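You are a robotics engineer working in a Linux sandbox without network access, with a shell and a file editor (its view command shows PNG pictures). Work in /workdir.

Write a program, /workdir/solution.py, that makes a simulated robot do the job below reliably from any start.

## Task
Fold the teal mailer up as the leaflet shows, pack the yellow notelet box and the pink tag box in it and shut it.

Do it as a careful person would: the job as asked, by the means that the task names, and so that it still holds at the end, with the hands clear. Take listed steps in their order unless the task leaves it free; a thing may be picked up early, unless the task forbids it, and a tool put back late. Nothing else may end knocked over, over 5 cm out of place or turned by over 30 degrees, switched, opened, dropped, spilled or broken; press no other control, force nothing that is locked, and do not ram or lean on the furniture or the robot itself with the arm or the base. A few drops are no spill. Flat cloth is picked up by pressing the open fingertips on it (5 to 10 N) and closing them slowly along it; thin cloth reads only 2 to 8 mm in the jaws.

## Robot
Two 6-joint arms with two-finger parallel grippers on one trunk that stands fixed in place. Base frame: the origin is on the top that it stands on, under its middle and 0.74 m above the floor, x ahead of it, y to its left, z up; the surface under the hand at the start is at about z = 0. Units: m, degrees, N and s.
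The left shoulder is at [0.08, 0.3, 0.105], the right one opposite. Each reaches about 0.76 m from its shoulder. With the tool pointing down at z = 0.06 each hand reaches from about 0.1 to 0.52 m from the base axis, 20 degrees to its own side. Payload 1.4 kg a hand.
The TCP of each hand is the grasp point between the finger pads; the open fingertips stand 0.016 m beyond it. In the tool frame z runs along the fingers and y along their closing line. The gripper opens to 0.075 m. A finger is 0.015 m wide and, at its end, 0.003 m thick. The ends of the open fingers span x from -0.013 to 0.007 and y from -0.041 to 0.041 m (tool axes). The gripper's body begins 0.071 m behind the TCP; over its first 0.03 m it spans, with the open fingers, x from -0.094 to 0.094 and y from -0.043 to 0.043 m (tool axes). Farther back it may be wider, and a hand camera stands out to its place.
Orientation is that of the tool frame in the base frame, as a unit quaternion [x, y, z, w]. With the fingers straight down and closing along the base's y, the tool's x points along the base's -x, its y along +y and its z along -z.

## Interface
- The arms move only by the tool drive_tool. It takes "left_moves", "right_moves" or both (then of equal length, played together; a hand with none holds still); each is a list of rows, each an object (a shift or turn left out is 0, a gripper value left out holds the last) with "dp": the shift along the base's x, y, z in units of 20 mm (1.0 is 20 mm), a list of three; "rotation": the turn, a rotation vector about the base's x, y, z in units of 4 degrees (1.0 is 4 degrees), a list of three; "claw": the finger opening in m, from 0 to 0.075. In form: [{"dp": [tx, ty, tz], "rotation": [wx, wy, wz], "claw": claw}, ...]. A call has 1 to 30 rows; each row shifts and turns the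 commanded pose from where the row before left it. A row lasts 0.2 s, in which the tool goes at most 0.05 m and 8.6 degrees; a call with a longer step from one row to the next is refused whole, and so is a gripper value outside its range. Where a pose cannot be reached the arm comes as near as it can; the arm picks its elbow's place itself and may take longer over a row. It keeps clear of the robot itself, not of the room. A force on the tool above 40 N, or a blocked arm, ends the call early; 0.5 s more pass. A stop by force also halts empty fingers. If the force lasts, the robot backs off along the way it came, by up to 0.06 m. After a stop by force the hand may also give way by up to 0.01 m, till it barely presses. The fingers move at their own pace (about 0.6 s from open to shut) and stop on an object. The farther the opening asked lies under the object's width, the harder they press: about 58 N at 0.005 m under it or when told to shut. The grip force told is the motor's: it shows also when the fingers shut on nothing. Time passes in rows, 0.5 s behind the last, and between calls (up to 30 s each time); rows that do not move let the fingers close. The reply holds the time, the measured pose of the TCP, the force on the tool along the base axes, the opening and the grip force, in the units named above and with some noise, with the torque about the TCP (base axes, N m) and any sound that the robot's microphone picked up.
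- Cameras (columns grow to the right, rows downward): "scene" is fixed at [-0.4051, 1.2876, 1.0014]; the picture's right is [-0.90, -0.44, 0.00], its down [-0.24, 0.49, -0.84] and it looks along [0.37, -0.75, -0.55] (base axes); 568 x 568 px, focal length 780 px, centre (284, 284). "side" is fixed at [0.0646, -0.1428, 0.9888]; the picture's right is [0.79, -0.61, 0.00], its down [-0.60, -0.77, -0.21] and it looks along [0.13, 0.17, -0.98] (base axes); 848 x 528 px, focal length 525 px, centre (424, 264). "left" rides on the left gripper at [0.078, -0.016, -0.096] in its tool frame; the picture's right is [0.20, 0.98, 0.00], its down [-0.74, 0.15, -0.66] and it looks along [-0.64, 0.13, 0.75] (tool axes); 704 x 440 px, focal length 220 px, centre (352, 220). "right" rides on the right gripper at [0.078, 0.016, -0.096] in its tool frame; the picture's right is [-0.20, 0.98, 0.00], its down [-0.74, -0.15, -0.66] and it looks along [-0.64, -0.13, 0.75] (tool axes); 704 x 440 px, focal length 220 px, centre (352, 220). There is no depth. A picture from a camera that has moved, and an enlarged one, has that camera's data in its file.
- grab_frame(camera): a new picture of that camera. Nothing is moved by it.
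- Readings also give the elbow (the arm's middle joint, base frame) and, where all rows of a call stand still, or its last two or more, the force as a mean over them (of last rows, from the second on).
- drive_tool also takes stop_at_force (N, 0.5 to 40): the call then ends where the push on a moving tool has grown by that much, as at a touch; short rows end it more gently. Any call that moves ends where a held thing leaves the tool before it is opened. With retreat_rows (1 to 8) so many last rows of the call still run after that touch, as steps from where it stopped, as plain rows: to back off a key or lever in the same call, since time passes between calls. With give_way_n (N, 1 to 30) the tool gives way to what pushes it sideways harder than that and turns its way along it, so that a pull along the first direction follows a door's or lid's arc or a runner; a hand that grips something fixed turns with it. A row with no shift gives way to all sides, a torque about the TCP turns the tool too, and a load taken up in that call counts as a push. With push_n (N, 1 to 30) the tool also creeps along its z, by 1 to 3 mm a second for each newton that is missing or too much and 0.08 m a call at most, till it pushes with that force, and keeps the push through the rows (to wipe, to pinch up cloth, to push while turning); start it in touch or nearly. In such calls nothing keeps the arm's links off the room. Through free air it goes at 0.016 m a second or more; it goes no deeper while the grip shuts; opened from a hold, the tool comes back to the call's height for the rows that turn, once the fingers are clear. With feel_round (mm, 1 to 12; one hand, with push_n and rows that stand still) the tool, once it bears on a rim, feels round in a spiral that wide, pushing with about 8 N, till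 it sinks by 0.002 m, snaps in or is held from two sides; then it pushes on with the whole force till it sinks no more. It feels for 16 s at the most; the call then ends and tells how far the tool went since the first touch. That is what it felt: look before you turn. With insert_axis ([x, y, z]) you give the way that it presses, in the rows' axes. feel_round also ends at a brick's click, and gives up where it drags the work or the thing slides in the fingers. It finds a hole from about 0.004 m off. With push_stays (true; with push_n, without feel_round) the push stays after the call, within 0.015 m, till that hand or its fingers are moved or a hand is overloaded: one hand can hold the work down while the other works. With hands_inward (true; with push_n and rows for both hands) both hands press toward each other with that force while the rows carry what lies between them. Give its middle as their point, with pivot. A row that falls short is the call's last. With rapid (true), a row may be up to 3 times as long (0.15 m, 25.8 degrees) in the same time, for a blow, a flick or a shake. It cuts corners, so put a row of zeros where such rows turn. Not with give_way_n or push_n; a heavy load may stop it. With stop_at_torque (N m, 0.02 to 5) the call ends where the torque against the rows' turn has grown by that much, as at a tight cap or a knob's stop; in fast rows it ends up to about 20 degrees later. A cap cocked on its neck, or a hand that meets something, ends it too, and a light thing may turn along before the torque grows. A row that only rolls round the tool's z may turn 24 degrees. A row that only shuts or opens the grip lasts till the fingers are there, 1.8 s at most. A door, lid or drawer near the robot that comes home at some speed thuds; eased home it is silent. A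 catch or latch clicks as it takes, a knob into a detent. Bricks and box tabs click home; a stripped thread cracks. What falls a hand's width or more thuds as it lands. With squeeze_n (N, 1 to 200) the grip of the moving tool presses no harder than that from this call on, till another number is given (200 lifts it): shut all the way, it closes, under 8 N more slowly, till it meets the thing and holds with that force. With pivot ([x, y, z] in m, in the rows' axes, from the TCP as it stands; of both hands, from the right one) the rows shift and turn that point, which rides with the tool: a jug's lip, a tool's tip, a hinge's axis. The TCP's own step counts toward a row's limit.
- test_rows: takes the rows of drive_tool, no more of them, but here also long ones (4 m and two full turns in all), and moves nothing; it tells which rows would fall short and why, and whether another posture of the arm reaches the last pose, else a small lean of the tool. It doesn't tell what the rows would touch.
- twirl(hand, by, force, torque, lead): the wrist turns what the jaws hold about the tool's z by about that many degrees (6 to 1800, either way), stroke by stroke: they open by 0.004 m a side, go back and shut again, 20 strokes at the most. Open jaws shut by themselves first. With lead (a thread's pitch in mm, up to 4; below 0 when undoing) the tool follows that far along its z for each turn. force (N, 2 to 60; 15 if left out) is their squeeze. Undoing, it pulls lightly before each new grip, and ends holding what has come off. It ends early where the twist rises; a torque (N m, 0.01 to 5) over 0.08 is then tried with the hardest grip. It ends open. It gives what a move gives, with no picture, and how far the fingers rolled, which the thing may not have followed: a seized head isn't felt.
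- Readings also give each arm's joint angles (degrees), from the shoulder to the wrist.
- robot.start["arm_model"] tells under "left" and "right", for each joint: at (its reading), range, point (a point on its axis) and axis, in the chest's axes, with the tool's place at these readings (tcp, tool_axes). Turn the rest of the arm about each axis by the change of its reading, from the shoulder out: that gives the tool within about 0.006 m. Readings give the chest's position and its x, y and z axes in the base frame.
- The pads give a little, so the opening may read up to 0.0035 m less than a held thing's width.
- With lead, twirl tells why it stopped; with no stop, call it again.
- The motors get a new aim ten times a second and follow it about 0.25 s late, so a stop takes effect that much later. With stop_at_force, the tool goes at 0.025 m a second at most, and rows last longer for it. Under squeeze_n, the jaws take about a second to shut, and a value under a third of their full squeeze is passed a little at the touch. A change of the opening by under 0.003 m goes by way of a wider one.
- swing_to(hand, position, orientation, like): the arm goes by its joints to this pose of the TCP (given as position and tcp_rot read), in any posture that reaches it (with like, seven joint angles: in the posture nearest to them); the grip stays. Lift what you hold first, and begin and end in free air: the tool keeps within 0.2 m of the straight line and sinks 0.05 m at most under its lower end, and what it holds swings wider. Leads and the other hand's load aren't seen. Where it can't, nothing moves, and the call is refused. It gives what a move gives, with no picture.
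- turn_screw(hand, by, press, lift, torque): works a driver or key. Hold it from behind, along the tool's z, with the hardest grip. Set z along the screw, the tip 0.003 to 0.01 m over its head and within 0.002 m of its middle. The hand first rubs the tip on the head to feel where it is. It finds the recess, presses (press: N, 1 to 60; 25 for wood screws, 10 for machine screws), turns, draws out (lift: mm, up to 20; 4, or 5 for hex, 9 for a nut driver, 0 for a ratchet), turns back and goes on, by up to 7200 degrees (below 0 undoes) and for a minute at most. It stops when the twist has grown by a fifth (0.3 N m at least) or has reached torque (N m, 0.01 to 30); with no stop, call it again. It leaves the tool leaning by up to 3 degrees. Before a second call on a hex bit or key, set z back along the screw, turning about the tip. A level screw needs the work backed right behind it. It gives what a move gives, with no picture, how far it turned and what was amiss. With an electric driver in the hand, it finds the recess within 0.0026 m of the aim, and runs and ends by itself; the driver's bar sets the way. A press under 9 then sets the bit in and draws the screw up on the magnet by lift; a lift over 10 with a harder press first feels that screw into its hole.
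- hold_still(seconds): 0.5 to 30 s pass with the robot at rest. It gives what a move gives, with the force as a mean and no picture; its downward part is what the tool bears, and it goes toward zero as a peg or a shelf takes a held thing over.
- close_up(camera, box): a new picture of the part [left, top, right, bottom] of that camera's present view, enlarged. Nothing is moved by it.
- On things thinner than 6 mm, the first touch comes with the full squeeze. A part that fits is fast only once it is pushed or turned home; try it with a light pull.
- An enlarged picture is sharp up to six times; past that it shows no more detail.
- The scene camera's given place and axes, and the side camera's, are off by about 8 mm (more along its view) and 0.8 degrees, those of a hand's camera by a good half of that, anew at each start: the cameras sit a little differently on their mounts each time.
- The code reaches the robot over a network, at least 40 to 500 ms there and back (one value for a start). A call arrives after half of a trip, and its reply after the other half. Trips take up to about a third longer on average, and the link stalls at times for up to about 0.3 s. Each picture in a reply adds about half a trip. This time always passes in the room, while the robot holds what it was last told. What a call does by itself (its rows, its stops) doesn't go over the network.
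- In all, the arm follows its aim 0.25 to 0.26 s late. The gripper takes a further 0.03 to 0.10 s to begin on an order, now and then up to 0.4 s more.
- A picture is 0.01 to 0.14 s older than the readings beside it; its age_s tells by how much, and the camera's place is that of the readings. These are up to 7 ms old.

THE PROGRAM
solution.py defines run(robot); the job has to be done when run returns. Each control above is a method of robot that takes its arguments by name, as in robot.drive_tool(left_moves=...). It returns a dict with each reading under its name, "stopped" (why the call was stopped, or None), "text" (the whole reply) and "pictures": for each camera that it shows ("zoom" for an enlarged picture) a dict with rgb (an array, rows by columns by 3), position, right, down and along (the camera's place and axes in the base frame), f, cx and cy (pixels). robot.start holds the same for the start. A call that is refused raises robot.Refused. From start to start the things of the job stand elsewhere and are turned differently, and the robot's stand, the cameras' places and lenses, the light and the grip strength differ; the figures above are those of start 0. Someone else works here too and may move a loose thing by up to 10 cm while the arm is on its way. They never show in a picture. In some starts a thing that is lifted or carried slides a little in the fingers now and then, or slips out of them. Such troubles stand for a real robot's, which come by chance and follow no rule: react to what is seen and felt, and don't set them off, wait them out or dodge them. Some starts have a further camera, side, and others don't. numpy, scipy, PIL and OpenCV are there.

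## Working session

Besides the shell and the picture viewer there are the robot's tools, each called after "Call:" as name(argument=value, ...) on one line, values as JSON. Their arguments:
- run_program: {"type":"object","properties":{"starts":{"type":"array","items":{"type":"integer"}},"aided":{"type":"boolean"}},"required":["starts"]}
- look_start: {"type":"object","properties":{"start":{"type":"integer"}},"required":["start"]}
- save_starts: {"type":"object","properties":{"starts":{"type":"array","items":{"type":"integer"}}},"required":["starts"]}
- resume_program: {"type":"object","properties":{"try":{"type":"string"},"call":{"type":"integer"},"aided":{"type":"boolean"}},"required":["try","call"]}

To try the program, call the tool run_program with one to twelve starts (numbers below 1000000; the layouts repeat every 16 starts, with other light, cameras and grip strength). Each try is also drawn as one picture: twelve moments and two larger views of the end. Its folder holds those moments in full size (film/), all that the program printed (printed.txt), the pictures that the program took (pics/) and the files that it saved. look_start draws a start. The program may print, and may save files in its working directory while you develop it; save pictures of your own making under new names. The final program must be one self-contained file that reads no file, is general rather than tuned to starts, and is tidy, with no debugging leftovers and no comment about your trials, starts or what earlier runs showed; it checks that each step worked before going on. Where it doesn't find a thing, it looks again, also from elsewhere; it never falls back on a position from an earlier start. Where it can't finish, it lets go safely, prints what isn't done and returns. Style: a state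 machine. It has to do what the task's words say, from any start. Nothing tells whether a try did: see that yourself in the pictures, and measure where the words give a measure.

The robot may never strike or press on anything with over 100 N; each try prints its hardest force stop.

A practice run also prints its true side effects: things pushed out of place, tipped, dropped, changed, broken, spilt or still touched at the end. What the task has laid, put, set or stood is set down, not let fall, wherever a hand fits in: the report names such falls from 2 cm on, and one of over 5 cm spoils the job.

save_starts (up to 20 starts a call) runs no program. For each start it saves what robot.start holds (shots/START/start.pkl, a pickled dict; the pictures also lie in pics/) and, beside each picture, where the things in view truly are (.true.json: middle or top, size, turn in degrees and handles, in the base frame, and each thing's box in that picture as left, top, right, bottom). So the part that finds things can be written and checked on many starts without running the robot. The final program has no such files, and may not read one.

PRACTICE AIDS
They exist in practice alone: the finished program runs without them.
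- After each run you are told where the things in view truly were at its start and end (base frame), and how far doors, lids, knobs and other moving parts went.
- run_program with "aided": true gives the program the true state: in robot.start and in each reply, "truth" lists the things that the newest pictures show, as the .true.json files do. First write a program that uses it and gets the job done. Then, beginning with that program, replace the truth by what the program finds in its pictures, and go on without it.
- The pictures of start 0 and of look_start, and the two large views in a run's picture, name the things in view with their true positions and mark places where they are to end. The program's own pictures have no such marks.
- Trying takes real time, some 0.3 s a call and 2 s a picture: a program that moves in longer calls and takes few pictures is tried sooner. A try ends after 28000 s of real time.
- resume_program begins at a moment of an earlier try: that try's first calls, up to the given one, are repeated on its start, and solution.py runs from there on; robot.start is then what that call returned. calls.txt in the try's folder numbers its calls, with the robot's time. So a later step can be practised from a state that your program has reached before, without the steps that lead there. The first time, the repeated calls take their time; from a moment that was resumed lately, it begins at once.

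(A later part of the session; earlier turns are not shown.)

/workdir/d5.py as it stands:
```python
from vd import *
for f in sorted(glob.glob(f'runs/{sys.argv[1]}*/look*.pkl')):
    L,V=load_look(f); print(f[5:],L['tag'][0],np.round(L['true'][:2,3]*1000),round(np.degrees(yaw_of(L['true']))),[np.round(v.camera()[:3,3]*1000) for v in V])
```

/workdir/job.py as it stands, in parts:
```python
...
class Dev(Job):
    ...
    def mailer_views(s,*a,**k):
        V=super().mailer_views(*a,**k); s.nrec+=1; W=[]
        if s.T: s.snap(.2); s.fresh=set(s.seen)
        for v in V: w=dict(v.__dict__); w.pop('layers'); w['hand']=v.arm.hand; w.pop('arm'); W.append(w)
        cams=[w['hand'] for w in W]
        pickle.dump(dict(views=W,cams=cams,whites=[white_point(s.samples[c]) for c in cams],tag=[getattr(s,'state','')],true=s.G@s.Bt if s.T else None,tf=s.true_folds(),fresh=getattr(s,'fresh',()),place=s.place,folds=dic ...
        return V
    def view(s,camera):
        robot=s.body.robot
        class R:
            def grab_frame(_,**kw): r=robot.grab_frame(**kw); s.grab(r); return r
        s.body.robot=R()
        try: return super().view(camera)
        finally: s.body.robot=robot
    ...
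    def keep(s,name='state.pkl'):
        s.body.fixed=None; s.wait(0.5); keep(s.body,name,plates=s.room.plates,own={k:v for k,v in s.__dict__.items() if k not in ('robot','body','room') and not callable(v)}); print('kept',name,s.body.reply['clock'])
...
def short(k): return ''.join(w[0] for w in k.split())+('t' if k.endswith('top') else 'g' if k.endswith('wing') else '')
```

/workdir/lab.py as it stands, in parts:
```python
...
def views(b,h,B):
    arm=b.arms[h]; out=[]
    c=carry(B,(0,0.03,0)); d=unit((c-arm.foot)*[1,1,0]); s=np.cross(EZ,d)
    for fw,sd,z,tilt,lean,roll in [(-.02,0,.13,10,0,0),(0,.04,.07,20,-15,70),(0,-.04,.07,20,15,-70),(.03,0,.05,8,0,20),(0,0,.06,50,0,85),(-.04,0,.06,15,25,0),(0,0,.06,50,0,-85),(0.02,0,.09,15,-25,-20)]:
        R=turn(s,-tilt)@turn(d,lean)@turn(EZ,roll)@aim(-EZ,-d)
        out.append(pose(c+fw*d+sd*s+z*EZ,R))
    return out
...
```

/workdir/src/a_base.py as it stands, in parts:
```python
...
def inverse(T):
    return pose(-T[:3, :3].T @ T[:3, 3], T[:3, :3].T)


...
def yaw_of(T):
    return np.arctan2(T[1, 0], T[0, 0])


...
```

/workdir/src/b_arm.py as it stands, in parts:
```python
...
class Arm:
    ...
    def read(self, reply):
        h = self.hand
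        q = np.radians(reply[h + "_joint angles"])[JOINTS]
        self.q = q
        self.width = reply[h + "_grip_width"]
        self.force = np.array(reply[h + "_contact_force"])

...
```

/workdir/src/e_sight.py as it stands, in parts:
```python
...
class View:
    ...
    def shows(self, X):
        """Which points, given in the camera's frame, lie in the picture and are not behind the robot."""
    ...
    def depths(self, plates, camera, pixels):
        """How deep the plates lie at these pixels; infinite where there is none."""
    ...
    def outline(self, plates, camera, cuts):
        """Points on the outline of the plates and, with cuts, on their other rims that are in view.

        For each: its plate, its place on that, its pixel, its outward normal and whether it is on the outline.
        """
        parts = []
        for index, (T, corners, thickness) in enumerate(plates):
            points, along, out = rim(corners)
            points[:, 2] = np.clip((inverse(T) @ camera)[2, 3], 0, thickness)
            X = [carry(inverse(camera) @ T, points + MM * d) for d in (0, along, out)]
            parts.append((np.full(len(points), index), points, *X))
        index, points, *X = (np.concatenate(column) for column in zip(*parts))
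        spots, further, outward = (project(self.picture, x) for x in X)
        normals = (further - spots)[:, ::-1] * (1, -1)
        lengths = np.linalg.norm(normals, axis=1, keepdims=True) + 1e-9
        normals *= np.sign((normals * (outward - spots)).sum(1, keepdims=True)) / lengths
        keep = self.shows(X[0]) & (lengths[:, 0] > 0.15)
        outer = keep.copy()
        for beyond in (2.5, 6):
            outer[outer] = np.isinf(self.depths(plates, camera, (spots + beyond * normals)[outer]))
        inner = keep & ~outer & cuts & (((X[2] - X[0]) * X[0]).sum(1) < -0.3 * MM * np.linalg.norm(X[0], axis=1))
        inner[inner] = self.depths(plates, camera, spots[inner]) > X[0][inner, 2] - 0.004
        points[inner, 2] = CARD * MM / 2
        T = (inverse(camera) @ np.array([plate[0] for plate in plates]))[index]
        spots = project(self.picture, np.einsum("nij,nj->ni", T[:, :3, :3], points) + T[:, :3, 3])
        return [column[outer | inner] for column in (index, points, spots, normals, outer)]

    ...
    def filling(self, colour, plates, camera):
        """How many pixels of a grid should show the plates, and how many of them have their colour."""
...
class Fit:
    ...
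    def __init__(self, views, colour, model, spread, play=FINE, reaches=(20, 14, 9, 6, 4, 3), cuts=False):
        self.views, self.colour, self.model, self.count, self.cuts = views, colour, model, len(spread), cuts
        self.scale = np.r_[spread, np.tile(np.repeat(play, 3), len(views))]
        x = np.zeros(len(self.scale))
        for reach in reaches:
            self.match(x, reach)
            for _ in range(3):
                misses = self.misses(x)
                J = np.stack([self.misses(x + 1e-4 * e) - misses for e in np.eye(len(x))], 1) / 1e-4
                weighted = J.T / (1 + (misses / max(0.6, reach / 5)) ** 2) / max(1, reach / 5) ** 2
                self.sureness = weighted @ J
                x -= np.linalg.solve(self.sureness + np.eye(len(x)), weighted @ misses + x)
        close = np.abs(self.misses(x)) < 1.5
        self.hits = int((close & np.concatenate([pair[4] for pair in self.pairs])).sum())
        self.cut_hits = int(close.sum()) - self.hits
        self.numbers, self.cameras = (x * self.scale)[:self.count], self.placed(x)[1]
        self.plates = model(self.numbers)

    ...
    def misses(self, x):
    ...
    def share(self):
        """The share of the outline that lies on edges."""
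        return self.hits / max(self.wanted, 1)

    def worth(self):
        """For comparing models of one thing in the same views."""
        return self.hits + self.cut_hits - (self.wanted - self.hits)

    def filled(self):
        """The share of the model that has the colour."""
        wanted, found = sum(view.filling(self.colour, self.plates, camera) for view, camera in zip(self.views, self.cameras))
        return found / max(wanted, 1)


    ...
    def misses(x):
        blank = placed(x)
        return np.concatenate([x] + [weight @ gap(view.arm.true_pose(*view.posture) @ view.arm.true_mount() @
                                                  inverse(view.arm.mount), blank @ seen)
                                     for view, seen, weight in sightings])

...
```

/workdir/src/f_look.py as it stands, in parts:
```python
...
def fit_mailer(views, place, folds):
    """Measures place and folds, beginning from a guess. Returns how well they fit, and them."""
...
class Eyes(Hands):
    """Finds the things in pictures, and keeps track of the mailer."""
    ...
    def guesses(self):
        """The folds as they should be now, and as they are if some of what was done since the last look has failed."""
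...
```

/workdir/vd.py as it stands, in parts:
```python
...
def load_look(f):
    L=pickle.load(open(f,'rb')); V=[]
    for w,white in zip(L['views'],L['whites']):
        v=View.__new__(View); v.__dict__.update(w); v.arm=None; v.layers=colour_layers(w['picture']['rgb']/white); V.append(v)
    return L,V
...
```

View /workdir/v/a.png

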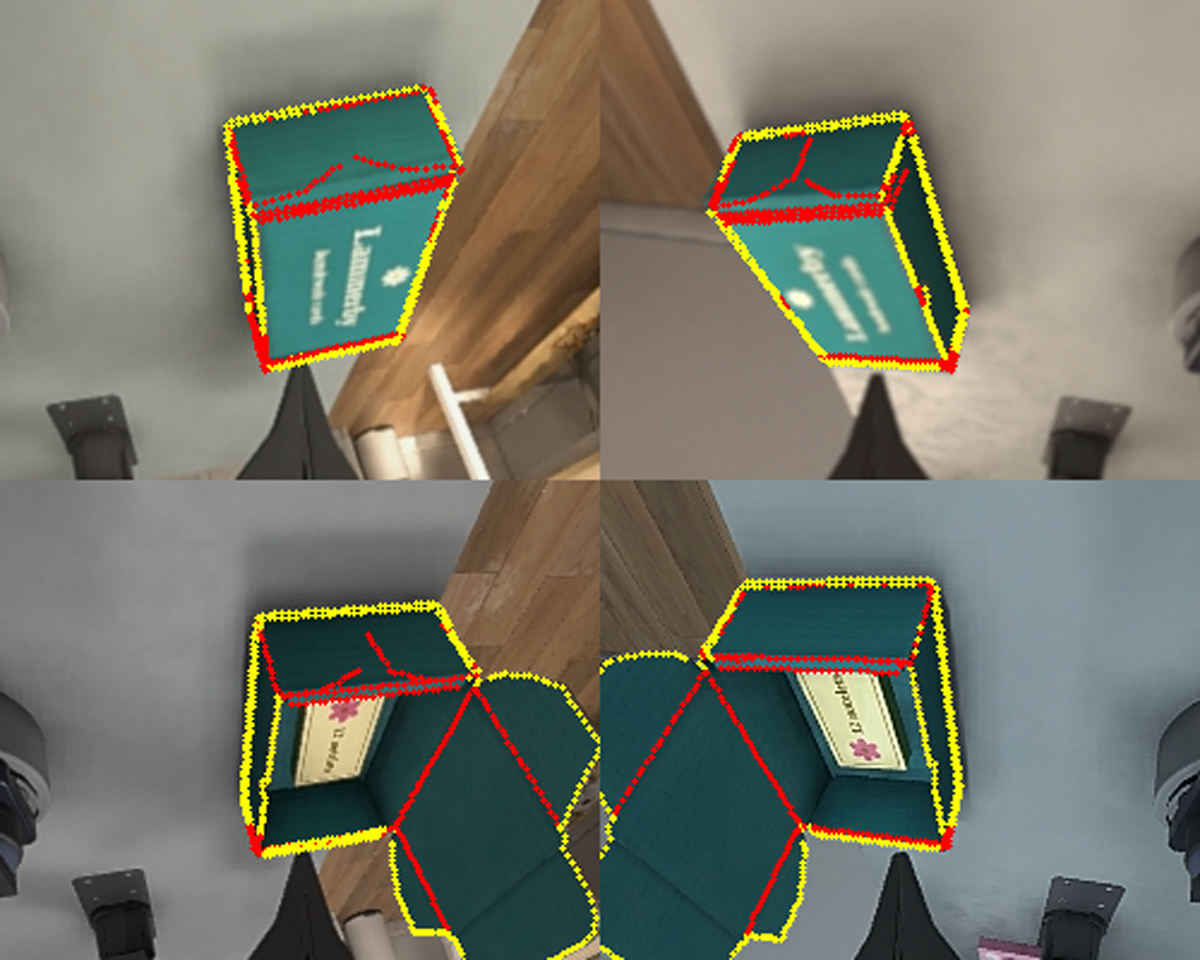

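```bash
cd /workdir; cp -r src src_071; cat > d9.py <<'E'
from vd import *
import time
# replay recorded looks: errors of the chosen fit and margins
E=[];t0=time.time()
for f in sorted(glob.glob(f'runs/{sys.argv[1]}*/look*.pkl')):
    L,V=load_look(f)
    if L['true'] is None or L['tag'][0] in sys.argv[2:]: continue
    j=Eyes.__new__(Eyes); j.folds=L['folds']; j.measured=L['measured']; j.place=L['place']
    fits=[fit_mailer(V,L['place'],g) for g in j.guesses()]; W=[int(x[0].worth()) for x in fits]; k=int(np.argmax(np.array(W)+6*(np.arange(len(W))==0))); fit,pl,fo=fits[k]
    e=inverse(L['true'])@pl; err={short(n):round(fo[n]-v) for n,v in L['tf'].items() if abs(fo[n]-v)>4 and n in L['fresh']}
    E.append(np.r_[e[:2,3]*1000,np.degrees(yaw_of(e))])
    print(f[14:-4].replace('/look',':'),L['tag'][0][:7],f'{fit.share():.2f}',np.round(E[-1]).astype(int),[w-W[0] for w in W[1:]],' '.join(f'{a}{b:+d}' for a,b in err.items()))
print(np.median(np.abs(E),0),time.time()-t0)
E
python - <<'E'
import re
p='/workdir/src/e_sight.py'; s=open(p).read()
s=s.replace('''        keep = self.shows(X[0]) & (lengths[:, 0] > 0.15)
        outer = keep.copy()
        for beyond in (2.5, 6):
            outer[outer] = np.isinf(self.depths(plates, camera, (spots + beyond * normals)[outer]))
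        inner = keep & ~outer & cuts & (((X[2] - X[0]) * X[0]).sum(1) < -0.3 * MM * np.linalg.norm(X[0], axis=1))
        inner[inner] = self.depths(plates, camera, spots[inner]) > X[0][inner, 2] - 0.004
''','''        keep = self.shows(X[0]) & (lengths[:, 0] > 0.15)
        keep[keep] = self.depths(plates, camera, spots[keep]) > X[0][keep, 2] - 0.006
        outer = keep.copy()
        for beyond in (2.5, 6, -3):
            outer[outer] = np.isinf(self.depths(plates, camera, (spots + beyond * normals)[outer])) == (beyond > 0)
        inner = keep & ~outer & cuts & (((X[2] - X[0]) * X[0]).sum(1) < -0.3 * MM * np.linalg.norm(X[0], axis=1))
''')
s=s.replace('''        close = np.abs(self.misses(x)) < 1.5
        self.hits = int((close & np.concatenate([pair[4] for pair in self.pairs])).sum())
        self.cut_hits = int(close.sum()) - self.hits
''','''        self.hits = int(((np.abs(self.misses(x)) < 1.5) & np.concatenate([pair[4] for pair in self.pairs])).sum())
''')
s=s.replace('''    def worth(self):
        """For comparing models of one thing in the same views."""
        return self.hits + self.cut_hits - (self.wanted - self.hits)

    def filled(self):
        """The share of the model that has the colour."""
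        wanted, found = sum(view.filling(self.colour, self.plates, camera) for view, camera in zip(self.views, self.cameras))
        return found / max(wanted, 1)
''','''    def filling(self):
        return sum(view.filling(self.colour, self.plates, camera) for view, camera in zip(self.views, self.cameras))

    def filled(self):
        """The share of the model's area that has the colour."""
        wanted, found = self.filling()
        return found / max(wanted, 1)

    def worth(self):
        """The area that has the colour less that which has not, for comparing models in the same views."""
        wanted, found = self.filling()
        return 2 * found - wanted
''')
open(p,'w').write(s)
E
python d9.py 071 bring
```

```text
11:02 first_e 0.97 [0 1 0] [-107, -5] 
11:03 walls 0.96 [-1  2  0] [-796, 1, 1, -665, 1, -86, -9] 
11:04 front_w 0.91 [1 4 0] [1, 1] 
11:05 front_e 0.80 [0 2 0] [0, 1] 
11:06 front_e 0.89 [0 2 0] [-1, 0] 
11:07 front_e 0.95 [0 3 0] [-1, 0] 
11:08 front_e 0.95 [0 3 0] [-1, 3] 
11:09 front_e 0.95 [0 3 0] [-4, 0] 
13:05 first_e 0.96 [1 1 0] [-92, -13] 
13:06 walls 0.94 [-1  0  0] [-804, 4, 0, -689, 1, -87, -7] 
13:07 front_w 0.92 [0 2 0] [1, 1] 
13:08 front_e 0.89 [-1  1  0] [0, -1] 
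13:09 front_e 0.97 [-1  2  0] [0, -1] 
13:10 front_e 0.97 [-1  2  0] [-1, 1] 
13:11 front_e 0.97 [-1  1  0] [-2, 1] 
14:04 first_e 0.95 [-1  2  0] [-104, -2] 
14:05 walls 0.93 [-1  0  0] [-791, -2, -1, -696, -1, -82, -9] 
14:06 front_w 0.91 [-1  3  0] [1, -5] lfe+5
14:07 front_e 0.86 [-2  1  0] [-5, -3] lfe+5
14:08 front_e 0.81 [-1  1  0] [-7, 0] 
14:09 front_e 0.93 [-2  2  0] [3, 0] 
14:10 front_e 0.93 [-1  2  0] [5, 2] 
14:11 sides 0.92 [4 2 1] [-3, -3, -4, 1, 3] 
14:12 sides 0.93 [-1  2  0] [-469, -41] low+5
14:13 fill 0.91 [-1  2  0] [] low+4
14:14 fill 0.92 [-1  2  0] [] low+5
14:15 shut 0.87 [-1  2  0] [-1048, -191, 0, -90, -6, -35, 1, -29, 2] rlwg+5 low+7 row+6 llwg+4
14:16 finish 0.80 [-2  1  0] [] rlwg+15 low+9 row+8 llwg-41
2:02 first_e 0.93 [0 1 0] [-98, -1] 
2:03 walls 0.91 [0 0 0] [-801, 3, 1, -696, 0, -83, -10] 
2:04 front_w 0.85 [1 4 0] [3, 3] 
2:05 front_e 0.78 [1 1 0] [1, -2] 
2:06 front_e 0.92 [0 2 0] [-4, 1] 
2:07 front_e 0.92 [0 3 0] [3, -2] 
2:08 front_e 0.92 [1 2 0] [-4, 2] 
4:08 first_e 0.93 [0 1 0] [-100, 0] 
4:09 walls 0.95 [0 2 0] [-793, -4, 0, -682, 2, -89, -10] 
4:10 front_w 0.94 [0 3 0] [-18, -16] 
4:11 front_e 0.93 [-1  1  0] [1, 2] 
4:12 front_e 0.94 [-1  1  0] [2, 0] 
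4:13 front_e 0.94 [-1  1  0] [3, 3] 
4:14 front_e 0.98 [0 3 0] [0, -1] 
4:15 sides 0.91 [5 5 1] [-2, -2, -6, 1, 0] riw-5
4:16 sides 0.93 [0 4 0] [-491, 1] 
4:17 fill 0.91 [0 4 0] [] lfe-10 liw-34 lwtt-34 lbe-14
4:18 fill 0.92 [1 4 0] [] lfe-10 liw-36 lwtt-29 lbe-14
4:19 shut 0.86 [0 2 0] [-1085, -242, -2, -44, 0, -15, -1, -42, 0] lfe-10 liw-36 lwtt-33 low+5 lbe-12 row+5
4:20 finish 0.91 [0 3 0] [] lfe-6 liw-36 lwtt-35 low+7 lbe-7
[0.7 1.8 0.1] 94.031489610672
```

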